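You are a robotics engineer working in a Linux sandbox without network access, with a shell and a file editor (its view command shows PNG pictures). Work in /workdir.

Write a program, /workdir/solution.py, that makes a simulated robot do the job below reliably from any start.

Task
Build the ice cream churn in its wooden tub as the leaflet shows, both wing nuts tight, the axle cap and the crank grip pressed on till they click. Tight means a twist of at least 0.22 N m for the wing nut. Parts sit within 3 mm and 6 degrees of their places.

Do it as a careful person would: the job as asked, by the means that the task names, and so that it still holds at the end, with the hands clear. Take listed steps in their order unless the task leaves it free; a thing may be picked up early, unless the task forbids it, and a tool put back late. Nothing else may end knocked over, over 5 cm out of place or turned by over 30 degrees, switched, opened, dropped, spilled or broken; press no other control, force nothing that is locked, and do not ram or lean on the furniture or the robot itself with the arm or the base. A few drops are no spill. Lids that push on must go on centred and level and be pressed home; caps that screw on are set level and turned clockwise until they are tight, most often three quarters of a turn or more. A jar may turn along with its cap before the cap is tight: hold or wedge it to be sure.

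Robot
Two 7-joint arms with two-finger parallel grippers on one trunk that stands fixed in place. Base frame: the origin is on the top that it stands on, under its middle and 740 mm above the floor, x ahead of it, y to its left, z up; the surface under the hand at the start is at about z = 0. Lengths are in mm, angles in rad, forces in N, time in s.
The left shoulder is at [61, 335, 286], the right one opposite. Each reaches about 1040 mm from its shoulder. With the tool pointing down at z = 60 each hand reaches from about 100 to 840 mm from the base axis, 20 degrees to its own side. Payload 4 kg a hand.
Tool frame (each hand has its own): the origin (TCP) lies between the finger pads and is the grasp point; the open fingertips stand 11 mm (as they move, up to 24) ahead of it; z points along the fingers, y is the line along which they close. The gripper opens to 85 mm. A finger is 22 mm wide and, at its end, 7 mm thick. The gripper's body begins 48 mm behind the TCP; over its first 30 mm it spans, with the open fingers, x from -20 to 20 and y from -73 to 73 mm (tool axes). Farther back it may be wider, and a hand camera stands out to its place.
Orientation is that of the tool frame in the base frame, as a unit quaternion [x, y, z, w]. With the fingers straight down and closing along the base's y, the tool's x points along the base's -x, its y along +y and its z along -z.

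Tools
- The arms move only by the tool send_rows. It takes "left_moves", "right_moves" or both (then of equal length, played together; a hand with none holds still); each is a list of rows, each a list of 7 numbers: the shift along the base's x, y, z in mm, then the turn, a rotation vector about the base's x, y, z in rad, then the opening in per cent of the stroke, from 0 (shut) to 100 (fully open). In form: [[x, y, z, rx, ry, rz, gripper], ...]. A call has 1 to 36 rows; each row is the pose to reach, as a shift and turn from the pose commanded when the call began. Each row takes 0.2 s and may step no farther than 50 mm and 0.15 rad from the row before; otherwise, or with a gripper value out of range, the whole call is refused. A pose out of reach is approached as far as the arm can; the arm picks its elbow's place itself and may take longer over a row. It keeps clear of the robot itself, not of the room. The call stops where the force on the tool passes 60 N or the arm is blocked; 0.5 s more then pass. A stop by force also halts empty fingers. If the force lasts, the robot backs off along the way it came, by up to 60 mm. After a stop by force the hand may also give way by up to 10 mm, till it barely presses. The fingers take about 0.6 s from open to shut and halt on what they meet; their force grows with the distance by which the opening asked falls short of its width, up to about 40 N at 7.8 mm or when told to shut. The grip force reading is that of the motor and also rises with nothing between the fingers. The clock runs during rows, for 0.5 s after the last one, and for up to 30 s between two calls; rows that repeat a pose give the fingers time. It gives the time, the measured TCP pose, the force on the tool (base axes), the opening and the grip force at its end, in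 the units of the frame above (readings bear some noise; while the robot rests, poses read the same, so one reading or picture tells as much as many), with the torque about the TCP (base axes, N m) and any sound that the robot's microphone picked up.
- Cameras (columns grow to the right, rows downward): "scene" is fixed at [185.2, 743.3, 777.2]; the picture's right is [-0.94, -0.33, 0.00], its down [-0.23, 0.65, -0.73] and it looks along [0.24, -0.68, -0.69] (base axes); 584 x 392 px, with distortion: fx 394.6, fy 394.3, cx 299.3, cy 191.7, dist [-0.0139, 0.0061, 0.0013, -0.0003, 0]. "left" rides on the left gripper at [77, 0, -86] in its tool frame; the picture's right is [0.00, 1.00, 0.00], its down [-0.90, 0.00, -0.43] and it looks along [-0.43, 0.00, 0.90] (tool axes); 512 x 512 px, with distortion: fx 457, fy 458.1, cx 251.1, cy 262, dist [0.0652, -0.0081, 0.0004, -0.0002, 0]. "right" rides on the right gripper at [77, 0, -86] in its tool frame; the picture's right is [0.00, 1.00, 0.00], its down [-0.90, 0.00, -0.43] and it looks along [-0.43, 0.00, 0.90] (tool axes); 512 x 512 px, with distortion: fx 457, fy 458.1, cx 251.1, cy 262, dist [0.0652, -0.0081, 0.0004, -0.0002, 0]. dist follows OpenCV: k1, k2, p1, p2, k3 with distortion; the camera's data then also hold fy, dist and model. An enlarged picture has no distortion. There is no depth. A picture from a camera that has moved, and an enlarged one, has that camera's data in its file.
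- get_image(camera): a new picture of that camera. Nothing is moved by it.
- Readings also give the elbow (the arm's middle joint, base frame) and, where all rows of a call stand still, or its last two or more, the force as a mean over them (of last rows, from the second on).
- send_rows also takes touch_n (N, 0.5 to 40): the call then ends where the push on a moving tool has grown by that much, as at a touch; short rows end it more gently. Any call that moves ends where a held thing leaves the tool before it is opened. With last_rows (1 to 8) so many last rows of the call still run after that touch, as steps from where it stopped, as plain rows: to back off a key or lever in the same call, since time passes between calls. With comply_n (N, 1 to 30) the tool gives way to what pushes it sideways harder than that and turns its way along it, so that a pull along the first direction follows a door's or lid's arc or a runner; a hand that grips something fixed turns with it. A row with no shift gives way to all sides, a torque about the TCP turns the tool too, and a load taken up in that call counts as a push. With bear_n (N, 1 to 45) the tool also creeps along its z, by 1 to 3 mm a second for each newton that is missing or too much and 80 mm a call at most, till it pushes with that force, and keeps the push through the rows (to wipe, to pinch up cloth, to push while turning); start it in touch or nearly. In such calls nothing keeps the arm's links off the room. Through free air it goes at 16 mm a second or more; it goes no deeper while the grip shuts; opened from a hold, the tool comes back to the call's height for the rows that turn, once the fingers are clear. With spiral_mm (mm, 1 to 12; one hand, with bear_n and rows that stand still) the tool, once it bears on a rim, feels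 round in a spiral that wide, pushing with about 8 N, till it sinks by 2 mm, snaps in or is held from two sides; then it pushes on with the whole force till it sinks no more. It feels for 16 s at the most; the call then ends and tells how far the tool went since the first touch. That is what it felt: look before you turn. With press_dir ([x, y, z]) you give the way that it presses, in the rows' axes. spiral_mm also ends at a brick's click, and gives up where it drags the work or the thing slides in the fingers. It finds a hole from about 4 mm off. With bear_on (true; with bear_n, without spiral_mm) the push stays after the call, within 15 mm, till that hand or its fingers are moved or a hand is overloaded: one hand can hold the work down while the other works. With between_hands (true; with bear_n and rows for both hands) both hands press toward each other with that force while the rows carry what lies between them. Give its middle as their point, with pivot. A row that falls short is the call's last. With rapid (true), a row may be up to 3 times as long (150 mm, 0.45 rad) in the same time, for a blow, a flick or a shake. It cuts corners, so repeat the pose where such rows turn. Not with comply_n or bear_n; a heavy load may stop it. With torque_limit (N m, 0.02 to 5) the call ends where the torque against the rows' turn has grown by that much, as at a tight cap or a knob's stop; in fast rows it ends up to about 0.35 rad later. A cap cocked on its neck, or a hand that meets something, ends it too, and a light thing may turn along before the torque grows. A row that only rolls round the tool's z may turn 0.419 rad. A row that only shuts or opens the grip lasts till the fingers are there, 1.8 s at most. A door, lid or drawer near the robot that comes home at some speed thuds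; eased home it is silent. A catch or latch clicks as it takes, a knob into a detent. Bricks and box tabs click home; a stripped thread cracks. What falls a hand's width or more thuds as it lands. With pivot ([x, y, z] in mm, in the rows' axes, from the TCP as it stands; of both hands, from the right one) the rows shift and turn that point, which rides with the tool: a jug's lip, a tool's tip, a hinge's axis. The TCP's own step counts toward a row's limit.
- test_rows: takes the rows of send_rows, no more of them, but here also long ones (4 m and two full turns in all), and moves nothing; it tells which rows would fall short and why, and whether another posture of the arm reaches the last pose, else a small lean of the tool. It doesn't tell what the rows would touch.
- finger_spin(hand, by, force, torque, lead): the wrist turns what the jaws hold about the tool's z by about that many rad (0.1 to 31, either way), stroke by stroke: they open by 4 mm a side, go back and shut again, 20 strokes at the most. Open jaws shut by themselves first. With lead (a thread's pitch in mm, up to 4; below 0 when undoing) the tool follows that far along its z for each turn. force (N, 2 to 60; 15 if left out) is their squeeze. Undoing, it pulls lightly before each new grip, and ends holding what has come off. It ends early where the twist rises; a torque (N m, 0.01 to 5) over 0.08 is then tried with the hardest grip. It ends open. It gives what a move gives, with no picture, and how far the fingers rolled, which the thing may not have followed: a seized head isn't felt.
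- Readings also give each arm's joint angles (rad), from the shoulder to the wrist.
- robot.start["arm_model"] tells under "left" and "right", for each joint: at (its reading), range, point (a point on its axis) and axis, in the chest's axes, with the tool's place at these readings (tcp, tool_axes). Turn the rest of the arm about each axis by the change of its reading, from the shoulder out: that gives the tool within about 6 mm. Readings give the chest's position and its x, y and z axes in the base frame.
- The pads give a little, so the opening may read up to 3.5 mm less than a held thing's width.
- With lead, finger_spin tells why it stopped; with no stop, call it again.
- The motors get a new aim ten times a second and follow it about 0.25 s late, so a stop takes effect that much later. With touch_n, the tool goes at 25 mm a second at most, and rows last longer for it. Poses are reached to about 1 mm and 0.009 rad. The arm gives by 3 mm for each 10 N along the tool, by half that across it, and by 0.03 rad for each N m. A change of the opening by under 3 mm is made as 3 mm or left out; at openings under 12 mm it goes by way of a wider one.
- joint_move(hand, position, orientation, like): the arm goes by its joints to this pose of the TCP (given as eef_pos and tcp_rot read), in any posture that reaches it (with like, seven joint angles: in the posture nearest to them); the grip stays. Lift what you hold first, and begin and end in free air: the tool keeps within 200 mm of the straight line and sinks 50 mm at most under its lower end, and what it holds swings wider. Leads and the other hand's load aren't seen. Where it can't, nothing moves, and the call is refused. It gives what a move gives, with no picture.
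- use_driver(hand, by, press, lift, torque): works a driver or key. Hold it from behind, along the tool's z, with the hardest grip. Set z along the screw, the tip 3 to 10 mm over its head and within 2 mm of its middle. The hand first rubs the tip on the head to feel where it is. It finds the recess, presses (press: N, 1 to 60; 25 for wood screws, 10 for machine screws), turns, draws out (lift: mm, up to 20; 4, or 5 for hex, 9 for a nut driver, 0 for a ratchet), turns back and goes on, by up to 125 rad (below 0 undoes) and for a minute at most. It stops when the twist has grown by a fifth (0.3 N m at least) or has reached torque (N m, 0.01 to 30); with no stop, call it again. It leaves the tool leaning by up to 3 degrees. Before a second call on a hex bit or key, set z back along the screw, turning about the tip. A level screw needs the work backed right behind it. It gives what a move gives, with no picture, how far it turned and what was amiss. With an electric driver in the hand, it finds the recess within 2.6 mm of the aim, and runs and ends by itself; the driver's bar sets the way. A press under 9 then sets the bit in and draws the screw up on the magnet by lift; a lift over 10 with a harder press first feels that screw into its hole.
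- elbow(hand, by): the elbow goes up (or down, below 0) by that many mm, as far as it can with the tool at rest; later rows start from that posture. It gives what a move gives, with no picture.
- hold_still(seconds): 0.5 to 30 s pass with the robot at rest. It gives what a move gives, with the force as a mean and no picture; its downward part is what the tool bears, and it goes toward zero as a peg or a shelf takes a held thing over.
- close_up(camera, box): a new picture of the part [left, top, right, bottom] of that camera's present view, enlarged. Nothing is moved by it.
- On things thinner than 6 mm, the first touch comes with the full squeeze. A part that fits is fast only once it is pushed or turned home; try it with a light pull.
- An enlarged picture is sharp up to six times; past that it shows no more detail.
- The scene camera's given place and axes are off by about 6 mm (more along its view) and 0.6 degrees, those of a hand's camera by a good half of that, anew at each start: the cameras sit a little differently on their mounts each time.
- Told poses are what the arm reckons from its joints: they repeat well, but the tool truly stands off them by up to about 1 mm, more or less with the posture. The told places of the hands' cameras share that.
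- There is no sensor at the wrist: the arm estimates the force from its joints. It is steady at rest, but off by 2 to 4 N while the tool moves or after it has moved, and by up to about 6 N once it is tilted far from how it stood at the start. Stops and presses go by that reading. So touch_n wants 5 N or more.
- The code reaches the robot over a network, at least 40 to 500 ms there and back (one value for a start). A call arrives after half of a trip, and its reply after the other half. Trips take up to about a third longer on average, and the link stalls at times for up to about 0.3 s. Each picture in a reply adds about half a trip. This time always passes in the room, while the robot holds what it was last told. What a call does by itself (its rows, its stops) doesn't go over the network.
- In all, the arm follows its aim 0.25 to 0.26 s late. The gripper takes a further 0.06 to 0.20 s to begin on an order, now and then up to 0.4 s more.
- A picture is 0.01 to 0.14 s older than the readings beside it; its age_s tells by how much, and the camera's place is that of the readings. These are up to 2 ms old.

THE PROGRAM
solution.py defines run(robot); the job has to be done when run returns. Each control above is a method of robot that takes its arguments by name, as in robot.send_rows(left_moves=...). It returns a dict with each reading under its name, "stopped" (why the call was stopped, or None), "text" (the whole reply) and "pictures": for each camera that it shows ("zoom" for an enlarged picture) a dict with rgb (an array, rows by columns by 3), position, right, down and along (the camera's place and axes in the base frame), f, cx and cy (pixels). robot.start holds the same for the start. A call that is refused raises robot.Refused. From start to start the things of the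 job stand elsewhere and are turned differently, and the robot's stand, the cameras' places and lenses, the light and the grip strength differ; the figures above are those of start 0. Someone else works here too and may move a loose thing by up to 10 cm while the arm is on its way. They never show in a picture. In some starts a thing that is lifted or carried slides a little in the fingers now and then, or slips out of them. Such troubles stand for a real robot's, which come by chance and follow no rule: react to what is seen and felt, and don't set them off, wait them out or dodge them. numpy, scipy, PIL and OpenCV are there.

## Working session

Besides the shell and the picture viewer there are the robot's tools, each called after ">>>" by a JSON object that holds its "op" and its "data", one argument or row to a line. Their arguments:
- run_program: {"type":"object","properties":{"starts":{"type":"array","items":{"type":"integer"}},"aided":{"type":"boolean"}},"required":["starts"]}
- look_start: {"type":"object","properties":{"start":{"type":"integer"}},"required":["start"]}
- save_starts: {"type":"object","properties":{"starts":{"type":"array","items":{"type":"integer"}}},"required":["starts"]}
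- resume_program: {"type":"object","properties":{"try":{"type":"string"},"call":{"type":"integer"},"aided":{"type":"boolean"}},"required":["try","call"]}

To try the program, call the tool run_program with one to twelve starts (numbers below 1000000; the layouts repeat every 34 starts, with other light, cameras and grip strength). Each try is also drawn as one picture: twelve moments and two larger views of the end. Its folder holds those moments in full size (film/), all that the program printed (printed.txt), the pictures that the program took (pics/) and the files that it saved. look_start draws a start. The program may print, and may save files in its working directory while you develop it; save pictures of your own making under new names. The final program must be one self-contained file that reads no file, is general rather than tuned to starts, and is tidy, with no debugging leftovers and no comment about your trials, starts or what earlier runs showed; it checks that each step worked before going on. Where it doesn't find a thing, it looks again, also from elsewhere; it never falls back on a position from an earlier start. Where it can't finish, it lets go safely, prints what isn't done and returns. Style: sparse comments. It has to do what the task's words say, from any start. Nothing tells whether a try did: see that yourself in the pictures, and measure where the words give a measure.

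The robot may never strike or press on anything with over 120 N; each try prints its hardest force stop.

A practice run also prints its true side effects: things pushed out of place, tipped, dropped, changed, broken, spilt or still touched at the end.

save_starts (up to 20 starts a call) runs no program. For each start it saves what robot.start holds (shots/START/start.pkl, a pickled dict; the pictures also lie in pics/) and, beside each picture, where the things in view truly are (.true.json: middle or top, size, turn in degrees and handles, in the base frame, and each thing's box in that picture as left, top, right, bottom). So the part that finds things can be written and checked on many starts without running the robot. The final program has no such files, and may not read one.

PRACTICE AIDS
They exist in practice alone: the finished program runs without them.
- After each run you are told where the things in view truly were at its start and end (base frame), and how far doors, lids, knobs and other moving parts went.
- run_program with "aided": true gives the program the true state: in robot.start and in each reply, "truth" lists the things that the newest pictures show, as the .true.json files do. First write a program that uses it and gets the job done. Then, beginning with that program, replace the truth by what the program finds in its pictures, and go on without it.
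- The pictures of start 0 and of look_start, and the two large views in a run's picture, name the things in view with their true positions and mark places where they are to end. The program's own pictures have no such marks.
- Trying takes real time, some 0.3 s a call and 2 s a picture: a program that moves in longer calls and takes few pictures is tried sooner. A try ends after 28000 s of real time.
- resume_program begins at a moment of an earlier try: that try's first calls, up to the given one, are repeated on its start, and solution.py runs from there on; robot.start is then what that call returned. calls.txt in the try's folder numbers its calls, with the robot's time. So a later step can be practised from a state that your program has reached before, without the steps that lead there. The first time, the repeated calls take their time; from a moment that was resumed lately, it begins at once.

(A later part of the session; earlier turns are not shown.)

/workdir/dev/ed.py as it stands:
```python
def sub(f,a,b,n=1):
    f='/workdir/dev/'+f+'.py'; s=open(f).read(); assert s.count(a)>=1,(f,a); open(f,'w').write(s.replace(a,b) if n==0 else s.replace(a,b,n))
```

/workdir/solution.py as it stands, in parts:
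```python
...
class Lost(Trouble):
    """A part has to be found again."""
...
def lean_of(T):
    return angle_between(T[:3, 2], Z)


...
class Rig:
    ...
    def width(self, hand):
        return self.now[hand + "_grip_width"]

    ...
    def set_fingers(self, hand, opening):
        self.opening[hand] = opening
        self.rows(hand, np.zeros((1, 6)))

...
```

```bash
cd /workdir; cat dev/p7_plan.py; cat dev/build.sh; cat /tmp/lint.py
```

```text
# ---------------------------------------------------------------- planning

# A part goes down to its seat in the tub through one or two mouths. A mouth belongs to a host, lies at
# some height and is entered when the part is at another; size is how much of the host to look at there.
Step = collections.namedtuple("Step", "kind seat mouths")
Mouth = collections.namedtuple("Mouth", "host height entry size play keyed", defaults=[False])
SHAFT, AXLE, STUD = Mouth(PADDLE, 188, 188, 13, 0.6), Mouth(BRIDGE, 211, 211, 10, 0.8), Mouth(TUB, 180, 183, 8, 0.8)
POCKET, TEETH = Mouth(TUB, 75, 75, 0, 1.5), Mouth(BRIDGE, 188, 188, 0, 0)
# Pressing the grip onto a crank that overhangs would lever the crank off. So the crank goes on half a turn
# back, where it sags onto the small gear, and is cranked forward at the end; what it drives starts back as well.
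SAG, LAG = about((15, 0, 0), Y * 0.085), PI / 3
STEPS = (
    Step(BLOCK, shift(0, 66, 12), [POCKET]),
    Step(BLOCK, shift(0, -66, 12), [POCKET]),
    Step(CAN, shift(0, 0, 12), [Mouth(TUB, 22, 22, 0, 1.2)]),
    Step(PADDLE, flat(0, 0, LAG, 16.5), [Mouth(CAN, 140, 140, 50, 3), Mouth(CAN, 22, 23, 0, 1.0)]),
    Step(COVER, shift(0, 0, 134), [SHAFT._replace(entry=182, play=1.2), Mouth(CAN, 140, 140, 50, 1.0)]),
    Step(BRIDGE, shift(0, 0, 160), [Mouth(TUB, 188, 188, 0, 2), Mouth(TUB, 180, 180, 0, 0.8)]),
    Step(NUT, shift(112, 0, 170), [STUD]),
    Step(NUT, shift(-112, 0, 170), [STUD]),
    Step(BUSH, shift(0, 0, 160), [SHAFT, Mouth(BRIDGE, 170, 170, 10, 0.7)]),
    Step(SMALL_GEAR, flat(0, 0, LAG, 178), [SHAFT._replace(keyed=True)]),
    Step(LARGE_GEAR, shift(48, 0, 178), [AXLE, TEETH]),
    Step(CRANK, flat(48, 0, PI, 192), [AXLE._replace(size=0), Mouth(LARGE_GEAR, 200, 200, 16, 0.7, True)]),
    Step(GRIP, shift(-14, 0, 200), [Mouth(CRANK, 222, 222, 10, 0.7)]),
    Step(CAP, shift(48, 0, 200), [AXLE]),
)
WIDE, SNUG, LOOSE, SLACK, ASTRIDE = 16, 10, 8, 2, 78
# The fingers open by extra more than the width; skew is how the part will shift as they shut on it.
Plan = collections.namedtuple("Plan", "cost hand width grasp start goals extra slack skew",
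                              defaults=[WIDE, SLACK, np.eye(4)])
SLIGHT_TILTS = (0, 0.06, 0.15)
ALL_TILTS = (0, 0.15, 0.35, 0.6, 0.8, 1.0, 1.3, 1.55, 1.9, 2.2, 2.5, 2.8, 3.1)


def grasp_of(pinch, T, flip, tilt, floor=0.0):
    """The tool's pose on a part that rests at T, its fingertips no lower than what it rests on."""
    line = T @ pose(pinch.middle) @ turn(Z * (pinch.heading - PI / 2)) @ turn(X * pinch.slope)
    tool = line @ turn(Z * flip) @ turn(Y * (PI + tilt)) @ shift(z=pinch.depth)
    x, y, z, height = tool[2]
    floor = 0.0 if pinch.thin and floor < 4 else max(floor, 0.0) + 1.5
    least = floor + 11 * abs(x) + (pinch.width + WIDE + 14) / 2 * abs(y)
    low = max(0.0, least - height) / max(1 - y * y, 0.1)
    return inv(T) @ tool @ shift(low * x * (1 - 0.9 * z), 0, low * (z + 0.9 * x * x) - finger_tip(pinch.width))


def is_handy(tool):
    return abs(tool[2, 1]) < 0.8 and tool[2, 2] < -0.2


def headroom(balls):
    """How far a gripper is above the table, with a margin for all but the fingers."""
    return (balls[:, 2] - balls[:, 3] - 4 * (balls[:, 3] > 9)).min()


def spacing(shape, balls):
    return (shape.tree.query(balls[:, :3])[0] - balls[:, 3]).min()


def fits(shape, pinch, grasp, slant=(0, 0)):
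    """Whether the open gripper is clear of a part and its pads will meet it, with more to spare where they slant."""
    if spacing(shape, moved_balls(grasp, gripper_balls(round(pinch.width + WIDE)))) < 0.5:
        return False
    x, y, z = apply(inv(grasp), shape.skin).T
    if ((abs(x) < 22) & (z < -38)).any():
        return False
    overlap = 2.5 + np.abs(slant) @ (3, 7) if pinch.thin else 1.5 + 5 * abs(slant[1])
    between = y[(abs(x) < 11) & (z < finger_tip(pinch.width) - overlap) & (abs(y) < pinch.width / 2 + 8)]
    return len(between) > 0 and np.ptp(between) > pinch.width - 3.5


def relabel(kind, T, like):
    """The same pose, turned by the part's symmetry to be as near as it can to another."""
    angle = yaw_of(inv(T) @ like)
    return T @ turn(Z * (angle - wrap(angle, kind.period) if kind.period else angle))


class Planner:
    """Chooses hands, grasps and, for parts that can't go straight to their seats, stops on the table."""

    def __init__(self, rig):
        self.rig = rig
        self.ground = None
        self.shunned, self.taken = [], []

    def stance(self, hand, but, tool, opening, back, rise, slack=0.0):
        """How awkward it is to stand at a tool pose and to come to it, and the joint angles there."""
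        rig, arm = self.rig, self.rig.arms[hand]
        q = arm.solve(tool) if is_handy(tool) else None
        nearby = [] if q is None else [arm.solve(tool @ shift(z=-back)), arm.solve(shift(z=rise) @ tool)]
        if q is None or any(p is None or abs(p - q).max() > 1.2 for p in nearby):
            return None
        balls = np.concatenate([rig.arm_balls(hand, q, opening), rig.arm_balls(hand, nearby[0], opening)])
        gap = rig.clearance(hand, balls, but, floor=-60)
        failures = sum(abs(T - tool)[:3, :3].max() < 0.25 and norm((T - tool)[:3, 3]) < 10 for T in self.shunned)
        if min(gap - 1.5, headroom(balls)) < -slack or failures > 2:
            return None
        strain = np.maximum(0.6 - np.minimum(q - arm.low, arm.high - q), 0).sum()
        slant = 2 * angle_between(tool[:3, 2], -Z) + 12 * abs(tool[2, 1])
        return 3 * strain + 0.3 * max(0, 12 - gap) + slant + 4 * failures, q

    def leaving(self, T):
        """The stance for leaving the held part at T; as it is held, it may fall a little short of what was planned."""
        rig = self.rig
        return self.stance(rig.hand, [rig.held], T @ inv(rig.hold), rig.width(rig.hand) + LOOSE, 24, 30, SLACK)

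    def takes(self, part, T, tilt, pinches, hands=HANDS):
        """The ways to take a part from pose T at one tilt: a plan with no goal yet, and the joint angles."""
        shape, pinches = part.shape, [pinch for pinch in pinches if tilt <= pinch.steepest]
        for (rank, pinch), flip, side in itertools.product(enumerate(pinches), (0, PI), {tilt, -tilt}):
            grasps = [(T @ S, grasp_of(pinch, T @ S, flip, side, shape.bottom(T))) for S in part.kind.turns]
            grasps = [(S, G) for S, G in grasps if is_handy(S @ G) and fits(shape, pinch, G, (S @ G)[2, :2])]
            for hand in hands:
                starts = [(S, G, self.stance(hand, [part], S @ G, pinch.width + WIDE, 45, 30)) for S, G in grasps]
                extra = 0.3 * min(rank, 2) + 1.5 * (hand != self.rig.hand)
                for S, grasp, (cost, q) in sorted((s for s in starts if s[2]), key=lambda s: s[2][0])[:3]:
                    yield Plan(cost + extra, hand, pinch.width, grasp, S, []), q

    def snug_takes(self, part):
        """The best ways to take a part from a tight place, with the fingers less open, askew and close to things."""
        rig, shape, random, options = self.rig, part.shape, np.random.default_rng(0), []
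        ways = list(itertools.product(part.kind.holds + part.kind.spare, part.kind.turns, (0, PI)))
        for k in random.integers(len(ways), size=80000):
            pinch, S, flip = ways[k]
            T, askew = part.T @ S, random.uniform(-1, 1, 3) * (0.38, 0, 0.3)
            grasp = grasp_of(pinch, T, flip, random.uniform(-1, 1) * min(pinch.steepest, 2.2), shape.bottom(T))
            skew = grasp @ about(Z * (finger_tip(pinch.width) - 8), askew) @ inv(grasp)
            if (T @ skew @ grasp)[2, 2] < -0.6 and fits(shape, pinch, grasp):
                balls = moved_balls(skew @ grasp, gripper_balls(round(pinch.width + SNUG)))
                if spacing(shape, balls) > 1.2:
                    merit = min(rig.clearance(rig.hand, moved_balls(T, balls), [part], -60), 6) - 8 * norm(askew)
                    options.append((merit, Plan(-6 * merit, None, pinch.width, grasp, T, [], SNUG, 3 * SLACK, skew)))
        for (_, plan), hand in itertools.product(sorted(options, key=lambda option: -option[0])[:25], HANDS):
            tool = plan.start @ plan.skew @ plan.grasp
            if stance := self.stance(hand, [part], tool, plan.width + SNUG, 45, 30, 2 * SLACK):
                yield plan._replace(cost=plan.cost + stance[0], hand=hand), stance[1]

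    def ends(self, part, take, goals, rise):
        """The plans that bring a part from one way of taking it to each of these poses."""
        plan, start = take
        for goal in goals:
            if stance := self.stance(plan.hand, [part], goal @ plan.grasp, plan.width + LOOSE, 24, rise):
                cost = plan.cost + stance[0] + 0.3 * abs(stance[1] - start).max()
                yield plan._replace(cost=cost, goals=[goal, *goals])

    def best(self, part, T, goals, rise, tilts, pinches, hands=HANDS):
        """The best hand and grasp to take a part from pose T to one of these poses."""
        for tilt in tilts if goals else ():
            takes = self.takes(part, T, tilt, pinches, hands)
            if plans := [plan for take in takes for plan in self.ends(part, take, goals, rise)]:
                return min(plans, key=lambda plan: plan.cost)
        return None

    def remoteness(self, spot):
        return sum(max(0, abs(norm(spot[:2] - arm.root[:2, 3]) - 470) - 110) for arm in self.rig.arms.values())

    def spots(self, part):
        """Open places among those where things have stood, the handiest first."""
        rig, extent = self.rig, min(np.linalg.norm(part.shape.skin[:, :2], axis=1).max(), 50)
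        grid = np.mgrid[tuple(map(slice, self.ground.min_bound, self.ground.max_bound, (30, 30)))].reshape(2, -1).T
        rated = []
        for spot in grid[self.ground.find_simplex(grid) >= 0]:
            balls = np.array([[*spot, 20, extent + 10], [*spot, 120, 50]])
            room = rig.clearance(rig.hand, balls, but=[part], floor=-200)
            if room > 0 and all(norm(spot - taken) > 90 for taken in self.taken):
                rated.append((0.15 * self.remoteness(spot) - room, *spot))
        spots = []
        for _, *spot in sorted(rated):
            if all(norm(np.subtract(spot, known)) > 100 for known in spots):
                spots.append(spot)
        return spots[:7]

    def placings(self, part, spot, rest, period):
        """Poses in which a part can rest at a spot, clear of other things."""
        poses = [flat(*spot, yaw) @ rest for yaw in np.arange(0, period - 0.01, PI / 6)] or [flat(*spot, 0) @ rest]
        return [T for T in poses if self.rig.room(part, T) > 12]

    def screwing_hands(self):
        """The elbow swings wide while the wrist rolls, so a hand near the wall must not do that."""
        return [h for h in HANDS if -apply(inv(self.rig.wall), self.rig.arms[h].root[:3, 3])[1] > 480]

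    def steady(self, part, places, yaws, along):
        """The best hand and grasp to hold an upright round part and take it through these places without a turn."""
        pinch, options = part.kind.holds[0], []
        for hand, tilt, yaw in itertools.product(HANDS, (0, 0.15, -0.15, 0.35, -0.35), yaws):
            grasp = turn(Z * yaw) @ grasp_of(pinch, part.T, PI / 2, tilt)
            stances = [self.stance(hand, [part, *along], pose(at) @ grasp, pinch.width + WIDE, 30, 10) for at in places]
            if all(stances):
                options.append((max(cost for cost, _ in stances) + 1.5 * (hand != self.rig.hand), hand, grasp))
        if not options:
            raise Trouble(f"the {part.name} is out of reach")
        return min(options, key=lambda option: option[0])[1:]

    def to_seat(self, part, T, step, seat):
        if lean_of(T) > 0.1:
            return None
        seats = [seat @ S for S in part.kind.turns]
        rise = step.mouths[0].entry - step.seat[2, 3] + 12
        if part.kind is NUT:
            return self.best(part, T, seats, rise, (0,), NUT.holds, self.screwing_hands())
        return self.best(part, T, seats, rise, SLIGHT_TILTS, part.kind.holds)

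    def to_stop(self, part, step, seat):
        """A move to a place from which the part can go to its seat, or else can be stood up."""
        kind, pinches, spots = part.kind, part.kind.holds + part.kind.spare, self.spots(part)
        tilts = sorted(ALL_TILTS, key=lambda tilt: abs(tilt - lean_of(part.T) / 2))
        for spot in spots if lean_of(part.T) < 2 else ():
            standing = self.placings(part, spot, np.eye(4), kind.period)
            goals = [T @ S for T in standing if self.to_seat(part, T, step, seat) for S in kind.turns]
            if plan := self.best(part, part.T, goals, 30, tilts, pinches):
                return plan
        takes = [take for tilt in ALL_TILTS for take in self.takes(part, part.T, tilt, pinches)]
        return self.to_tip(part, spots, takes if takes or part.shape.bottom(part.T) < 6 else self.snug_takes(part))

    def to_tip(self, part, spots, takes):
        """A move that leaves a fallen part so that it tips over to be as near to upright as it can."""
        shape, options = part.shape, []
        for take, lean, side in itertools.product(takes, np.arange(-1.0, 1.2, 0.125), (0, -0.4, 0.4, -0.7, 0.7)):
            T = turn(X * side) @ turn(Y * (PI + lean)) @ inv(take[0].grasp)
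            T = shape.grounded(pose(-apply(T, shape.middle)) @ T)
            drop = max(0.0, 0.5 - headroom(moved_balls(T @ take[0].grasp, gripper_balls(round(take[0].width + LOOSE)))))
            if drop < 8 and (not side or take[0].width < 12):
                farther = turn(unit(swing(Z, T[:3, 2])) * 0.25) @ T
                rest, worst = shape.settled(T), shape.settled(farther)
                cost = 3 * lean_of(rest) + 2 * lean_of(worst) + 1.5 * norm(rotvec(rest @ inv(T)))
                options.append((cost + 0.3 * drop + abs(side) + 0.15 * take[0].cost, take, shift(z=drop) @ T))
        for _, take, T in sorted(options, key=lambda option: option[0])[:300]:
            for spot in spots[:3]:
                goals = self.placings(part, spot, T, 2 * PI)
                if plans := sorted(self.ends(part, take, goals, 30), key=lambda plan: plan.cost):
                    return max(plans, key=lambda plan: self.prospect(part, shape.settled(plan.goals[0])))
        return None

    def prospect(self, part, T):
        """Whether a part that lies at T can be taken from well behind its top, so as to be stood up."""
        tilt = np.clip(lean_of(T) - 0.9, 0, 0.6 * part.kind.holds[0].steepest)
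        return next(self.takes(part, T, tilt, part.kind.holds + part.kind.spare), None) is not None

    def to_swivel(self, can):
        """A hand and its pose astride a lying can, and a shift and a turn after which the can's rim can be taken."""
        middle, least = can.middle, min(self.rig.room(can, can.T) - 1, 3)
        astride = flat(*middle[:2], heading(can.T[:3, 2]), 70) @ turn(Y * PI) @ shift(z=-finger_tip(ASTRIDE))
        drags = [0 * X] + [r * way(a) for r in (50, 100, 160, 240) for a in np.arange(12) * PI / 6]
        lies_flat = max(abs(middle[2] - 46), abs(can.T[2, 3] - 46)) < 6
        moves = itertools.product(drags, np.arange(-12, 13) * PI / 12) if lies_flat else ()
        for drag, angle in sorted(moves, key=lambda move: norm(move[0]) / 100 + abs(move[1])):
            path = [pose(min(k, 1) * drag) @ about(middle, Z * max(k - 1, 0) * angle) for k in np.linspace(0, 2, 13)]
            ends = [path[-1] @ about(middle, Z * error) @ can.T for error in (0, 0.1, -0.1)]
            if all(self.rig.room(can, P @ can.T) > least for P in path) and all(self.prospect(can, T) for T in ends):
                for hand, tool in itertools.product(HANDS, (astride, astride @ turn(Z * PI))):
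                    stances = [self.stance(hand, [can], P @ tool, ASTRIDE, 45, 30) for P in path]
                    if all(stances) and abs(np.diff([q for _, q in stances], axis=0)).max() < 1:
                        return hand, tool, drag, angle
        raise Stuck("the cream can can't be taken from where it is")

    def to_shove(self, part):
        """A hand, and the ends of a stroke of its shut fingertips that pushes a part to a more open place."""
        rig, points = self.rig, apply(part.T, part.shape.sparse)
        least = min(rig.room(part, part.T) - 1, 5)
        pushes = [70 * way(a) for a in np.arange(16) * PI / 8 if part.shape.bottom(part.T) < 6]
        pushes = [push for push in pushes if all(rig.room(part, pose(push / k) @ part.T) > least for k in (1, 2, 4))]
        pushes.sort(key=lambda push: 0.15 * self.remoteness(part.middle + push) - rig.room(part, pose(push) @ part.T))
        hands, sides = (rig.hand, other(rig.hand)), np.arange(8) * PI / 4
        ways = itertools.product((0, 0.5, -0.5), pushes, (0.01, 0.35, 0.7), sides, np.arange(4) * PI / 2, hands)
        for aside, push, lean, side, roll, hand in ways:
            frame = flat(*part.middle[:2], heading(push))
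            x, y, _ = apply(inv(frame), points).T
            line = aside * np.ptp(y) / 2
            tip = frame @ shift(x[abs(y - line) < 20].min(initial=0) - 18, line, 0)
            tool = tip @ turn(way(side) * lean) @ turn(Z * roll) @ turn(Y * PI) @ shift(z=-finger_tip(0))
            tool = shift(z=1.5 - headroom(moved_balls(tool, gripper_balls(0)))) @ tool
            stances = (self.stance(hand, [part] * bool(k), pose(0.4 * k * push) @ tool, 0, 45, 30) for k in range(4))
            if all(stances):
                return hand, tool, pose(1.2 * push) @ tool
        raise Stuck(f"the {part.name} can't be taken from where it is")
#!/bin/bash
# usage: dev/build.sh [extra files appended]
cd /workdir; cat dev/p[0-9]*.py "$@" > solution.py; python3 -m py_compile solution.py && wc -l solution.py
import ast,re,sys,builtins,symtable
src=open('/workdir/solution.py').read(); t=ast.parse(src)
words=re.findall(r'\w+',src)
import collections; c=collections.Counter(words)
for n in ast.walk(t):
    if isinstance(n,(ast.FunctionDef,ast.ClassDef)) and c[n.name]<2 and not n.name.startswith('__') and n.name!='run': print('unused def',n.name)
    if isinstance(n,ast.FunctionDef):
        st={x.id for x in ast.walk(n) if isinstance(x,ast.Name) and isinstance(x.ctx,ast.Store)}|{a.arg for a in n.args.args}
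        ld={x.id for x in ast.walk(n) if isinstance(x,ast.Name) and isinstance(x.ctx,ast.Load)}
        u=st-ld-{'_','self'}
        if u: print('unused local',n.name,u)
top=symtable.symtable(src,'s','exec'); G={s.get_name() for s in top.get_symbols() if s.is_assigned() or s.is_imported() or s.is_namespace()}
def walk(s):
    for x in s.get_symbols():
        if x.is_global() and x.get_name() not in G and not hasattr(builtins,x.get_name()): print('undefined',s.get_name(),x.get_name())
    for k in s.get_children(): walk(k)
walk(top)
for g in G:
    if c[g]<2 and g!='run': print('unused global',g)
```

```bash
cd /workdir/dev; mkdir -p ../old/dev_ctx16a; cp p[0-9]*.py ../old/dev_ctx16a/; cat > /tmp/e.py <<'EOF'
from ed import sub
sub('p9_job', '''        # A fallen part may flip between fingers that shut at full speed.
        for opening in plan.width + np.array([6.5, 3, -0.5, -4]) if lean_of(part.T) > 0.1 and plan.width > 15 else ():
            rig.set_fingers(hand, opening)
        rig.set_fingers(hand, 0)
''', '''        # A fallen part may flip between fingers that shut at full speed.
        may_flip = lean_of(part.T) > 0.1 and plan.width > 15
        for opening in plan.width + np.array([6.5, 3, -0.5, -4]) if may_flip else ():
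            rig.set_fingers(hand, opening)
        rig.set_fingers(hand, 0)
        if may_flip and 3 < rig.width(hand) <= plan.width - 6:
            raise Lost(f"the {part.name} flipped between the fingers")
''')
EOF
PYTHONPATH=. python3 /tmp/e.py; cd ..; dev/build.sh; python3 /tmp/lint.py; awk 'length>120' solution.py | wc -l; grep -n "#" solution.py | grep -v -- "----"; cp solution.py /tmp/plain_056.py
```

```text
2524 solution.py
0
476:# The middle of a pinch, the heading of its closing line, the width there, how far the fingertips go past it,
477:# the slope of the closing line, how far the tool may tilt about it, and whether the pads meet thin edges.
1341:        # The camera's axes are told with more digits than the tool's.
1354:# A part goes down to its seat in the tub through one or two mouths. A mouth belongs to a host, lies at
1355:# some height and is entered when the part is at another; size is how much of the host to look at there.
1360:# Pressing the grip onto a crank that overhangs would lever the crank off. So the crank goes on half a turn
1361:# back, where it sags onto the small gear, and is cranked forward at the end; what it drives starts back as well.
1380:# The fingers open by extra more than the width; skew is how the part will shift as they shut on it.
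1964:        # A fallen part may flip between fingers that shut at full speed.
```

>>> {"op": "run_program", "data": {
  "starts": [136,137,138,139,140,141,142,143,144,145,146,147]
}}

```text
start 136: the program ran to its end; ended at 1847 s after 970 calls; force stops 0; side effects: none; picture: runs/056_start136/film.png
truly, at the start (base frame, mm): freezer block middle [344.0, 179.0, 66.0], turned -44.0 degrees; freezer block middle [521.0, 70.0, 66.0], turned 139.0 degrees; cream can middle [574.0, 232.0, 64.0], turned 108.0 degrees; clear churn cover middle [497.0, 381.0, 11.0], turned -126.0 degrees; churn bridge middle [397.0, -189.0, 26.0], turned -164.0 degrees; brass bush middle [310.0, 238.0, 9.0], turned 68.0 degrees; small gear middle [160.0, 89.0, 5.0], turned -150.0 degrees; large gear middle [124.0, -125.0, 11.0], turned 83.0 degrees; crank arm middle [670.0, -255.0, 15.0], turned -89.0 degrees; wing nut middle [412.0, 230.0, 9.0], turned -136.0 degrees; wing nut middle [551.0, -16.0, 9.0], turned 139.0 degrees; axle cap middle [165.0, -213.0, 8.0], turned -150.0 degrees; wooden crank grip middle [259.0, -310.0, 12.0], turned -33.0 degrees; churn tub middle [345.0, 0.0, 90.0], turned -90.0 degrees; leaflet middle [749.0, 36.0, 133.0], turned -90.0 degrees
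truly, at the end (base frame, mm): freezer block middle [411.0, 2.0, 78.0], turned -90.0 degrees; freezer block middle [278.0, 0.0, 78.0], turned 90.0 degrees; cream can middle [346.0, 1.0, 76.0], turned 79.0 degrees; churn paddle middle [347.0, 1.0, 102.0], turned 90.0 degrees; clear churn cover middle [346.0, 1.0, 145.0], turned -140.0 degrees; churn bridge middle [345.0, 1.0, 185.0], turned -90.0 degrees; brass bush middle [347.0, 2.0, 169.0], turned 23.0 degrees; small gear middle [346.0, 2.0, 183.0], turned 89.0 degrees; large gear middle [346.0, -48.0, 189.0], turned -89.0 degrees; crank arm middle [346.0, -76.0, 206.0], turned -91.0 degrees; wing nut middle [346.0, -112.0, 179.0], turned -160.0 degrees; wing nut middle [344.0, 112.0, 179.0], turned -138.0 degrees; axle cap middle [346.0, -48.0, 209.0], turned -164.0 degrees; wooden crank grip middle [345.0, -111.0, 219.0], turned 169.0 degrees
Trouble: the wing nut is not where it was.
Trouble: the wing nut left the fingers.
Trouble: the large gear left the fingers.
Trouble: the crank grip needs another grasp.
The churn is built.

start 137: the program ran to its end; ended at 1323 s after 799 calls; force stops 0; side effects: none; picture: runs/056_start137/film.png
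truly, at the start (base frame, mm): freezer block middle [497.0, 103.0, 66.0], turned -147.0 degrees; freezer block middle [106.0, 197.0, 66.0], turned -13.0 degrees; cream can middle [354.0, 243.0, 64.0], turned -103.0 degrees; churn paddle middle [285.0, -223.0, 86.0], turned 173.0 degrees; clear churn cover middle [401.0, 417.0, 11.0], turned 107.0 degrees; churn bridge middle [495.0, -296.0, 26.0], turned 152.0 degrees; brass bush middle [250.0, 317.0, 9.0], turned 166.0 degrees; small gear middle [514.0, 357.0, 5.0], turned 49.0 degrees; large gear middle [142.0, -174.0, 11.0], turned 107.0 degrees; crank arm middle [494.0, -100.0, 15.0], turned 72.0 degrees; wing nut middle [485.0, 210.0, 9.0], turned -108.0 degrees; wing nut middle [162.0, -274.0, 9.0], turned 29.0 degrees; axle cap middle [403.0, -159.0, 8.0], turned 110.0 degrees; churn tub middle [345.0, 0.0, 90.0], turned -90.0 degrees; leaflet middle [704.0, 85.0, 133.0], turned -78.0 degrees
truly, at the end (base frame, mm): freezer block middle [278.0, 1.0, 78.0], turned -89.0 degrees; freezer block middle [410.0, 2.0, 78.0], turned -90.0 degrees; cream can middle [345.0, 1.0, 76.0], turned 167.0 degrees; churn paddle middle [345.0, 1.0, 102.0], turned 90.0 degrees; clear churn cover middle [345.0, 1.0, 145.0], turned 106.0 degrees; churn bridge middle [344.0, 1.0, 185.0], turned -90.0 degrees; brass bush middle [345.0, 2.0, 169.0], turned 68.0 degrees; small gear middle [345.0, 2.0, 183.0], turned -91.0 degrees; large gear middle [344.0, -48.0, 189.0], turned -89.0 degrees; crank arm middle [344.0, -76.0, 206.0], turned -91.0 degrees; wing nut middle [345.0, -111.0, 179.0], turned -60.0 degrees; wing nut middle [344.0, 113.0, 179.0], turned 45.0 degrees; axle cap middle [344.0, -48.0, 209.0], turned -160.0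 degrees; wooden crank grip middle [343.0, -111.0, 219.0], turned -81.0 degrees
The churn is built.

start 138: the program ran to its end; ended at 1334 s after 825 calls; force stops 0; side effects: none; picture: runs/056_start138/film.png
truly, at the start (base frame, mm): freezer block middle [238.0, 223.0, 66.0], turned -135.0 degrees; freezer block middle [538.0, 265.0, 66.0], turned 172.0 degrees; cream can middle [488.0, 144.0, 64.0], turned 0.0 degrees; churn paddle middle [288.0, -155.0, 86.0], turned -67.0 degrees; clear churn cover middle [219.0, 359.0, 11.0], turned 178.0 degrees; churn bridge middle [511.0, -291.0, 26.0], turned -88.0 degrees; brass bush middle [354.0, 273.0, 9.0], turned 154.0 degrees; small gear middle [329.0, 372.0, 5.0], turned -15.0 degrees; large gear middle [133.0, -241.0, 11.0], turned -98.0 degrees; crank arm middle [403.0, -248.0, 15.0], turned -89.0 degrees; wing nut middle [413.0, 287.0, 9.0], turned -54.0 degrees; wing nut middle [100.0, 194.0, 9.0], turned -142.0 degrees; axle cap middle [53.0, -94.0, 8.0], turned -99.0 degrees; wooden crank grip middle [300.0, -300.0, 12.0], turned 72.0 degrees; churn tub middle [295.0, 50.0, 90.0], turned -90.0 degrees; leaflet middle [697.0, 65.0, 133.0], turned -90.0 degrees
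truly, at the end (base frame, mm): freezer block middle [228.0, 50.0, 78.0], turned -90.0 degrees; freezer block middle [362.0, 51.0, 78.0], turned 90.0 degrees; cream can middle [295.0, 51.0, 76.0], turned -29.0 degrees; churn paddle middle [295.0, 50.0, 102.0], turned -89.0 degrees; clear churn cover middle [295.0, 51.0, 145.0], turned -136.0 degrees; churn bridge middle [294.0, 50.0, 185.0], turned -90.0 degrees; brass bush middle [295.0, 51.0, 169.0], turned 121.0 degrees; small gear middle [295.0, 51.0, 183.0], turned 177.0 degrees; large gear middle [294.0, 1.0, 189.0], turned 1.0 degrees; crank arm middle [294.0, -26.0, 206.0], turned -91.0 degrees; wing nut middle [294.0, -62.0, 179.0], turned -57.0 degrees; wing nut middle [295.0, 162.0, 179.0], turned -39.0 degrees; axle cap middle [294.0, 2.0, 209.0], turned -100.0 degrees; wooden crank grip middle [293.0, -62.0, 219.0], turned 126.0 degrees
Trouble: the cover is not where it was.
The churn is built.

start 139: the program ran to its end; ended at 1410 s after 839 calls; force stops 0; side effects: none; picture: runs/056_start139/film.png
truly, at the start (base frame, mm): freezer block middle [315.0, 423.0, 66.0], turned 112.0 degrees; freezer block middle [505.0, 266.0, 66.0], turned -130.0 degrees; cream can middle [312.0, 213.0, 64.0], turned 9.0 degrees; churn paddle middle [186.0, -354.0, 86.0], turned -88.0 degrees; clear churn cover middle [522.0, 91.0, 11.0], turned 65.0 degrees; churn bridge middle [534.0, -291.0, 26.0], turned -90.0 degrees; brass bush middle [305.0, 347.0, 9.0], turned 82.0 degrees; small gear middle [389.0, 403.0, 5.0], turned -5.0 degrees; large gear middle [322.0, -195.0, 11.0], turned -64.0 degrees; crank arm middle [376.0, -307.0, 15.0], turned -68.0 degrees; wing nut middle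 [419.0, 209.0, 9.0], turned -134.0 degrees; wing nut middle [349.0, -422.0, 9.0], turned -163.0 degrees; axle cap middle [266.0, -338.0, 8.0], turned 119.0 degrees; wooden crank grip middle [153.0, 46.0, 12.0], turned -61.0 degrees; churn tub middle [345.0, 0.0, 90.0], turned -90.0 degrees; leaflet middle [710.0, 31.0, 133.0], turned -89.0 degrees
truly, at the end (base frame, mm): freezer block middle [279.0, -2.0, 78.0], turned 90.0 degrees; freezer block middle [412.0, 0.0, 78.0], turned -90.0 degrees; cream can middle [345.0, 0.0, 76.0], turned -36.0 degrees; churn paddle middle [346.0, 0.0, 102.0], turned 95.0 degrees; clear churn cover middle [346.0, 0.0, 145.0], turned 35.0 degrees; churn bridge middle [346.0, 0.0, 185.0], turned -90.0 degrees; brass bush middle [346.0, 0.0, 170.0], turned 0.0 degrees; small gear middle [346.0, 0.0, 184.0], turned -179.0 degrees; large gear middle [346.0, -49.0, 189.0], turned 92.0 degrees; crank arm middle [345.0, -77.0, 206.0], turned -92.0 degrees; wing nut middle [345.0, -113.0, 179.0], turned -66.0 degrees; axle cap middle [346.0, -49.0, 209.0], turned 89.0 degrees; wooden crank grip middle [344.0, -112.0, 219.0], turned 156.0 degrees
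Trouble: the freezer block left the fingers.
The churn is built.

start 140: the program ran to its end; ended at 2387 s after 1101 calls; force stops 0; side effects: ic keeper on the floor; picture: runs/056_start140/film.png
truly, at the start (base frame, mm): freezer block middle [578.0, 302.0, 66.0], turned -114.0 degrees; freezer block middle [486.0, 0.0, 66.0], turned 87.0 degrees; cream can middle [287.0, 358.0, 64.0], turned -77.0 degrees; churn paddle middle [111.0, -148.0, 86.0], turned -89.0 degrees; clear churn cover middle [414.0, 521.0, 11.0], turned -5.0 degrees; churn bridge middle [564.0, 74.0, 26.0], turned 91.0 degrees; brass bush middle [360.0, 268.0, 9.0], turned 85.0 degrees; small gear middle [694.0, 388.0, 5.0], turned -54.0 degrees; large gear middle [393.0, -200.0, 11.0], turned 19.0 degrees; crank arm middle [501.0, -219.0, 15.0], turned -61.0 degrees; wing nut middle [448.0, 283.0, 9.0], turned 176.0 degrees; wing nut middle [494.0, -74.0, 9.0], turned -117.0 degrees; wooden crank grip middle [273.0, -155.0, 12.0], turned -179.0 degrees; churn tub middle [345.0, 100.0, 90.0], turned -90.0 degrees; leaflet middle [712.0, 37.0, 133.0], turned -87.0 degrees
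truly, at the end (base frame, mm): 
Trouble: the crank left the fingers.
Trouble: the axle cap left the fingers.
Trouble: not found: axle cap.
Trouble: not found: axle cap.
Trouble: not found: axle cap.
Trouble: the axle cap could not be built in.
Not done: the axle cap, turning the crank outward.

start 141: the program ran to its end; ended at 1414 s after 830 calls; force stops 0; side effects: none; picture: runs/056_start141/film.png
truly, at the start (base frame, mm): freezer block middle [764.0, -225.0, 66.0], turned -178.0 degrees; freezer block middle [564.0, -219.0, 66.0], turned -25.0 degrees; cream can middle [792.0, -67.0, 64.0], turned 174.0 degrees; churn paddle middle [354.0, -15.0, 86.0], turned -175.0 degrees; clear churn cover middle [950.0, 63.0, 11.0], turned -130.0 degrees; churn bridge middle [242.0, -236.0, 26.0], turned -175.0 degrees; brass bush middle [681.0, -167.0, 9.0], turned -169.0 degrees; small gear middle [741.0, 44.0, 5.0], turned 50.0 degrees; large gear middle [237.0, 52.0, 11.0], turned -147.0 degrees; crank arm middle [240.0, 248.0, 15.0], turned 117.0 degrees; wing nut middle [693.0, -227.0, 9.0], turned 88.0 degrees; wing nut middle [227.0, -135.0, 9.0], turned -104.0 degrees; axle cap middle [353.0, 66.0, 8.0], turned -121.0 degrees; wooden crank grip middle [133.0, -12.0, 12.0], turned -100.0 degrees; churn tub middle [550.0, 5.0, 90.0], turned -180.0 degrees; leaflet middle [578.0, -384.0, 133.0], turned 179.0 degrees
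truly, at the end (base frame, mm): freezer block middle [551.0, -61.0, 78.0], turned 180.0 degrees; freezer block middle [551.0, 72.0, 78.0], turned -1.0 degrees; cream can middle [551.0, 5.0, 76.0], turned -127.0 degrees; churn paddle middle [551.0, 4.0, 102.0], turned 179.0 degrees; clear churn cover middle [551.0, 4.0, 145.0], turned -37.0 degrees; churn bridge middle [550.0, 6.0, 185.0], turned 180.0 degrees; small gear middle [551.0, 5.0, 183.0], turned 87.0 degrees; large gear middle [501.0, 6.0, 189.0], turned 0.0 degrees; crank arm middle [474.0, 6.0, 206.0], turned 180.0 degrees; wing nut middle [662.0, 5.0, 179.0], turned -133.0 degrees; wing nut middle [438.0, 6.0, 179.0], turned 36.0 degrees; axle cap middle [502.0, 6.0, 209.0], turned -92.0 degrees; wooden crank grip middle [438.0, 6.0, 219.0], turned -9.0 degrees
The churn is built.

start 142: the program ran to its end; ended at 1348 s after 838 calls; force stops 0; side effects: none; picture: runs/056_start142/film.png
truly, at the start (base frame, mm): freezer block middle [105.0, 149.0, 66.0], turned -179.0 degrees; freezer block middle [161.0, 219.0, 66.0], turned 80.0 degrees; cream can middle [214.0, -44.0, 64.0], turned -56.0 degrees; churn paddle middle [511.0, -97.0, 86.0], turned 5.0 degrees; clear churn cover middle [81.0, -120.0, 11.0], turned -54.0 degrees; churn bridge middle [672.0, -337.0, 26.0], turned -68.0 degrees; brass bush middle [319.0, 107.0, 9.0], turned -148.0 degrees; small gear middle [194.0, -266.0, 5.0], turned 165.0 degrees; large gear middle [574.0, -475.0, 11.0], turned -14.0 degrees; crank arm middle [328.0, -477.0, 15.0], turned -140.0 degrees; wing nut middle [157.0, 93.0, 9.0], turned 102.0 degrees; wing nut middle [493.0, -308.0, 9.0], turned -48.0 degrees; axle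 cap middle [315.0, -585.0, 8.0], turned 90.0 degrees; wooden crank grip middle [491.0, -400.0, 12.0], turned -31.0 degrees; churn tub middle [350.0, -216.0, 90.0], turned -45.0 degrees; leaflet middle [548.0, 123.0, 133.0], turned -43.0 degrees
truly, at the end (base frame, mm): freezer block middle [397.0, -168.0, 78.0], turned 135.0 degrees; freezer block middle [303.0, -261.0, 78.0], turned 135.0 degrees; cream can middle [350.0, -216.0, 76.0], turned -132.0 degrees; churn paddle middle [351.0, -215.0, 102.0], turned -43.0 degrees; clear churn cover middle [350.0, -215.0, 145.0], turned 7.0 degrees; churn bridge middle [349.0, -215.0, 185.0], turned -45.0 degrees; small gear middle [351.0, -215.0, 183.0], turned 133.0 degrees; large gear middle [384.0, -249.0, 189.0], turned -135.0 degrees; crank arm middle [403.0, -269.0, 206.0], turned -47.0 degrees; wing nut middle [429.0, -295.0, 179.0], turned 81.0 degrees; wing nut middle [271.0, -136.0, 179.0], turned 119.0 degrees; axle cap middle [384.0, -249.0, 209.0], turned -166.0 degrees; wooden crank grip middle [427.0, -295.0, 219.0], turned 11.0 degrees
Trouble: the wing nut is not where it was.
The churn is built.

start 143: the program ran to its end; ended at 1351 s after 831 calls; force stops 0; side effects: none; picture: runs/056_start143/film.png
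truly, at the start (base frame, mm): freezer block middle [572.0, 161.0, 66.0], turned 84.0 degrees; freezer block middle [413.0, 258.0, 66.0], turned -3.0 degrees; cream can middle [131.0, 131.0, 64.0], turned 46.0 degrees; churn paddle middle [497.0, -224.0, 86.0], turned 5.0 degrees; clear churn cover middle [393.0, 444.0, 11.0], turned -170.0 degrees; churn bridge middle [404.0, -396.0, 26.0], turned -10.0 degrees; brass bush middle [623.0, 340.0, 9.0], turned -86.0 degrees; small gear middle [186.0, 299.0, 5.0], turned 163.0 degrees; large gear middle [149.0, -81.0, 11.0], turned -83.0 degrees; crank arm middle [197.0, -366.0, 15.0], turned 80.0 degrees; wing nut middle [488.0, -76.0, 9.0], turned 35.0 degrees; wing nut middle [133.0, -211.0, 9.0], turned 8.0 degrees; wooden crank grip middle [204.0, 17.0, 12.0], turned 128.0 degrees; churn tub middle [345.0, 0.0, 90.0], turned -90.0 degrees; leaflet middle [718.0, -44.0, 133.0], turned -94.0 degrees
truly, at the end (base frame, mm): freezer block middle [281.0, 1.0, 78.0], turned 90.0 degrees; freezer block middle [413.0, 0.0, 78.0], turned -90.0 degrees; cream can middle [346.0, 0.0, 76.0], turned 46.0 degrees; churn paddle middle [346.0, 0.0, 102.0], turned -88.0 degrees; clear churn cover middle [347.0, 1.0, 145.0], turned 53.0 degrees; churn bridge middle [346.0, 1.0, 185.0], turned -91.0 degrees; brass bush middle [347.0, 1.0, 169.0], turned -158.0 degrees; small gear middle [346.0, 1.0, 183.0], turned 180.0 degrees; large gear middle [346.0, -48.0, 189.0], turned 90.0 degrees; crank arm middle [345.0, -76.0, 206.0], turned -92.0 degrees; wing nut middle [346.0, 112.0, 179.0], turned 44.0 degrees; wing nut middle [345.0, -112.0, 179.0], turned -158.0 degrees; axle cap middle [346.0, -48.0, 209.0], turned 61.0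 degrees; wooden crank grip middle [343.0, -111.0, 219.0], turned -179.0 degrees
Trouble: the bridge is not where it was.
The churn is built.

start 144: the program ran to its end; ended at 541 s after 249 calls; force stops 0; side effects: none; picture: runs/056_start144/film.png
truly, at the start (base frame, mm): freezer block middle [735.0, -161.0, 66.0], turned 90.0 degrees; freezer block middle [947.0, -267.0, 66.0], turned 39.0 degrees; cream can middle [580.0, -180.0, 64.0], turned 14.0 degrees; churn paddle middle [277.0, 169.0, 86.0], turned 111.0 degrees; clear churn cover middle [797.0, -49.0, 11.0], turned -98.0 degrees; churn bridge middle [192.0, -163.0, 26.0], turned 122.0 degrees; small gear middle [793.0, -221.0, 5.0], turned 51.0 degrees; large gear middle [358.0, -10.0, 11.0], turned -41.0 degrees; crank arm middle [452.0, -224.0, 15.0], turned 4.0 degrees; wing nut middle [465.0, 179.0, 9.0], turned 105.0 degrees; wing nut middle [437.0, -160.0, 9.0], turned -108.0 degrees; axle cap middle [484.0, -126.0, 8.0], turned -91.0 degrees; wooden crank grip middle [323.0, -97.0, 12.0], turned 125.0 degrees; leaflet middle [509.0, -394.0, 133.0], turned -177.0 degrees; churn tub middle [550.0, 5.0, 90.0], turned -180.0 degrees
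truly, at the end (base frame, mm): freezer block middle [550.0, -60.0, 78.0], turned -180.0 degrees; freezer block middle [980.0, -8.0, 11.0], turned -13.0 degrees; cream can middle [580.0, -180.0, 64.0], turned 14.0 degrees; churn paddle middle [277.0, 169.0, 86.0], turned 111.0 degrees; clear churn cover middle [797.0, -49.0, 11.0], turned -98.0 degrees; churn bridge middle [192.0, -163.0, 26.0], turned 122.0 degrees; small gear middle [793.0, -221.0, 5.0], turned 51.0 degrees; large gear middle [358.0, -10.0, 11.0], turned -41.0 degrees; crank arm middle [452.0, -224.0, 15.0], turned 4.0 degrees; wing nut middle [465.0, 179.0, 9.0], turned 105.0 degrees; wing nut middle [437.0, -160.0, 9.0], turned -108.0 degrees; axle cap middle [484.0, -126.0, 8.0], turned -91.0 degrees; wooden crank grip middle [323.0, -97.0, 12.0], turned 125.0 degrees
Trouble: the freezer block can't be taken from where it is.
Trouble: the freezer block can't be taken from where it is.
Trouble: the freezer block can't be taken from where it is.
Trouble: the freezer block could not be built in.
Not done: the freezer block, the cream can, the paddle, the cover, the bridge, the wing nut, the wing nut, the bush, the small gear, the large gear, the crank, the crank grip, the axle cap, turning the crank outward.

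start 145: the program ran to its end; ended at 1391 s after 858 calls; force stops 0; side effects: none; picture: runs/056_start145/film.png
truly, at the start (base frame, mm): freezer block middle [326.0, 130.0, 66.0], turned 58.0 degrees; freezer block middle [413.0, 260.0, 66.0], turned -86.0 degrees; cream can middle [434.0, 106.0, 64.0], turned -127.0 degrees; churn paddle middle [153.0, -107.0, 86.0], turned -49.0 degrees; clear churn cover middle [661.0, 193.0, 11.0], turned -114.0 degrees; churn bridge middle [424.0, -490.0, 26.0], turned 82.0 degrees; brass bush middle [544.0, -54.0, 9.0], turned -143.0 degrees; small gear middle [224.0, 264.0, 5.0], turned -143.0 degrees; large gear middle [331.0, -320.0, 11.0], turned -6.0 degrees; crank arm middle [493.0, -177.0, 15.0], turned -104.0 degrees; wing nut middle [512.0, 247.0, 9.0], turned -143.0 degrees; wing nut middle [352.0, -444.0, 9.0], turned 21.0 degrees; axle cap middle [279.0, 73.0, 8.0], turned 147.0 degrees; wooden crank grip middle [182.0, -376.0, 12.0], turned 36.0 degrees; churn tub middle [345.0, -100.0, 90.0], turned -90.0 degrees; leaflet middle [712.0, -135.0, 133.0], turned -89.0 degrees
truly, at the end (base frame, mm): freezer block middle [280.0, -100.0, 78.0], turned 90.0 degrees; freezer block middle [411.0, -99.0, 78.0], turned -91.0 degrees; cream can middle [346.0, -100.0, 76.0], turned -127.0 degrees; churn paddle middle [346.0, -100.0, 102.0], turned -90.0 degrees; clear churn cover middle [346.0, -100.0, 145.0], turned -143.0 degrees; churn bridge middle [345.0, -100.0, 185.0], turned -90.0 degrees; small gear middle [346.0, -100.0, 183.0], turned 179.0 degrees; large gear middle [346.0, -149.0, 189.0], turned -179.0 degrees; crank arm middle [345.0, -176.0, 206.0], turned -90.0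 degrees; wing nut middle [345.0, -212.0, 179.0], turned -168.0 degrees; wing nut middle [344.0, 12.0, 179.0], turned 137.0 degrees; axle cap middle [345.0, -149.0, 209.0], turned 104.0 degrees; wooden crank grip middle [345.0, -212.0, 219.0], turned 34.0 degrees
Trouble: the small gear left the fingers.
The churn is built.

start 146: the program ran to its end; ended at 1605 s after 825 calls; force stops 0; side effects: none; picture: runs/056_start146/film.png
truly, at the start (base frame, mm): freezer block middle [82.0, 200.0, 66.0], turned 83.0 degrees; freezer block middle [622.0, 342.0, 66.0], turned -105.0 degrees; cream can middle [304.0, 228.0, 64.0], turned 3.0 degrees; clear churn cover middle [473.0, 386.0, 11.0], turned -179.0 degrees; churn bridge middle [566.0, -343.0, 26.0], turned -91.0 degrees; brass bush middle [318.0, 326.0, 9.0], turned -174.0 degrees; small gear middle [558.0, 166.0, 5.0], turned 121.0 degrees; large gear middle [476.0, -188.0, 11.0], turned 91.0 degrees; crank arm middle [283.0, -349.0, 15.0], turned -22.0 degrees; wing nut middle [444.0, 266.0, 9.0], turned -149.0 degrees; wing nut middle [318.0, -176.0, 9.0], turned -12.0 degrees; axle cap middle [444.0, -297.0, 8.0], turned 103.0 degrees; wooden crank grip middle [504.0, 2.0, 12.0], turned 157.0 degrees; churn tub middle [345.0, 0.0, 90.0], turned -90.0 degrees; leaflet middle [710.0, 37.0, 133.0], turned -92.0 degrees
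truly, at the end (base frame, mm): freezer block middle [280.0, 0.0, 78.0], turned 89.0 degrees; freezer block middle [412.0, 0.0, 78.0], turned -90.0 degrees; cream can middle [346.0, 0.0, 76.0], turned 30.0 degrees; churn paddle middle [346.0, 0.0, 102.0], turned 91.0 degrees; clear churn cover middle [346.0, 0.0, 145.0], turned 120.0 degrees; churn bridge middle [345.0, 1.0, 185.0], turned -91.0 degrees; small gear middle [346.0, 0.0, 183.0], turned 86.0 degrees; large gear middle [345.0, -48.0, 189.0], turned -89.0 degrees; crank arm middle [344.0, -76.0, 206.0], turned -91.0 degrees; wing nut middle [344.0, -112.0, 179.0], turned -66.0 degrees; wing nut middle [346.0, 112.0, 179.0], turned 41.0 degrees; axle cap middle [345.0, -48.0, 209.0], turned 180.0 degrees; wooden crank grip middle [344.0, -111.0, 219.0], turned -22.0 degrees
The churn is built.

start 147: the program ran to its end; ended at 1556 s after 848 calls; force stops 0; side effects: none; picture: runs/056_start147/film.png
truly, at the start (base frame, mm): freezer block middle [467.0, 135.0, 66.0], turned -108.0 degrees; freezer block middle [466.0, 250.0, 66.0], turned 130.0 degrees; cream can middle [336.0, 262.0, 64.0], turned -64.0 degrees; churn paddle middle [321.0, -170.0, 86.0], turned -76.0 degrees; clear churn cover middle [310.0, 425.0, 11.0], turned -141.0 degrees; churn bridge middle [427.0, -128.0, 26.0], turned -92.0 degrees; brass bush middle [143.0, 326.0, 9.0], turned 16.0 degrees; large gear middle [549.0, -210.0, 11.0], turned 9.0 degrees; crank arm middle [513.0, -42.0, 15.0], turned -80.0 degrees; wing nut middle [121.0, 242.0, 9.0], turned -21.0 degrees; axle cap middle [254.0, -373.0, 8.0], turned -148.0 degrees; wooden crank grip middle [298.0, -296.0, 12.0], turned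 148.0 degrees; churn tub middle [295.0, 50.0, 90.0], turned -90.0 degrees; leaflet middle [699.0, 50.0, 133.0], turned -90.0 degrees
truly, at the end (base frame, mm): freezer block middle [230.0, 50.0, 78.0], turned -90.0 degrees; freezer block middle [362.0, 50.0, 78.0], turned 90.0 degrees; cream can middle [296.0, 51.0, 76.0], turned -111.0 degrees; churn paddle middle [296.0, 51.0, 102.0], turned -88.0 degrees; clear churn cover middle [296.0, 51.0, 145.0], turned 158.0 degrees; churn bridge middle [295.0, 51.0, 185.0], turned -90.0 degrees; brass bush middle [296.0, 52.0, 169.0], turned 40.0 degrees; small gear middle [296.0, 51.0, 183.0], turned -3.0 degrees; large gear middle [295.0, 2.0, 189.0], turned -90.0 degrees; crank arm middle [294.0, -25.0, 206.0], turned -92.0 degrees; wing nut middle [294.0, -62.0, 179.0], turned 130.0 degrees; wing nut middle [296.0, 162.0, 179.0], turned 42.0 degrees; axle cap middle [295.0, 2.0, 209.0], turned -164.0 degrees; wooden crank grip middle [293.0, -61.0, 219.0], turned -171.0 degrees
The churn is built.
```

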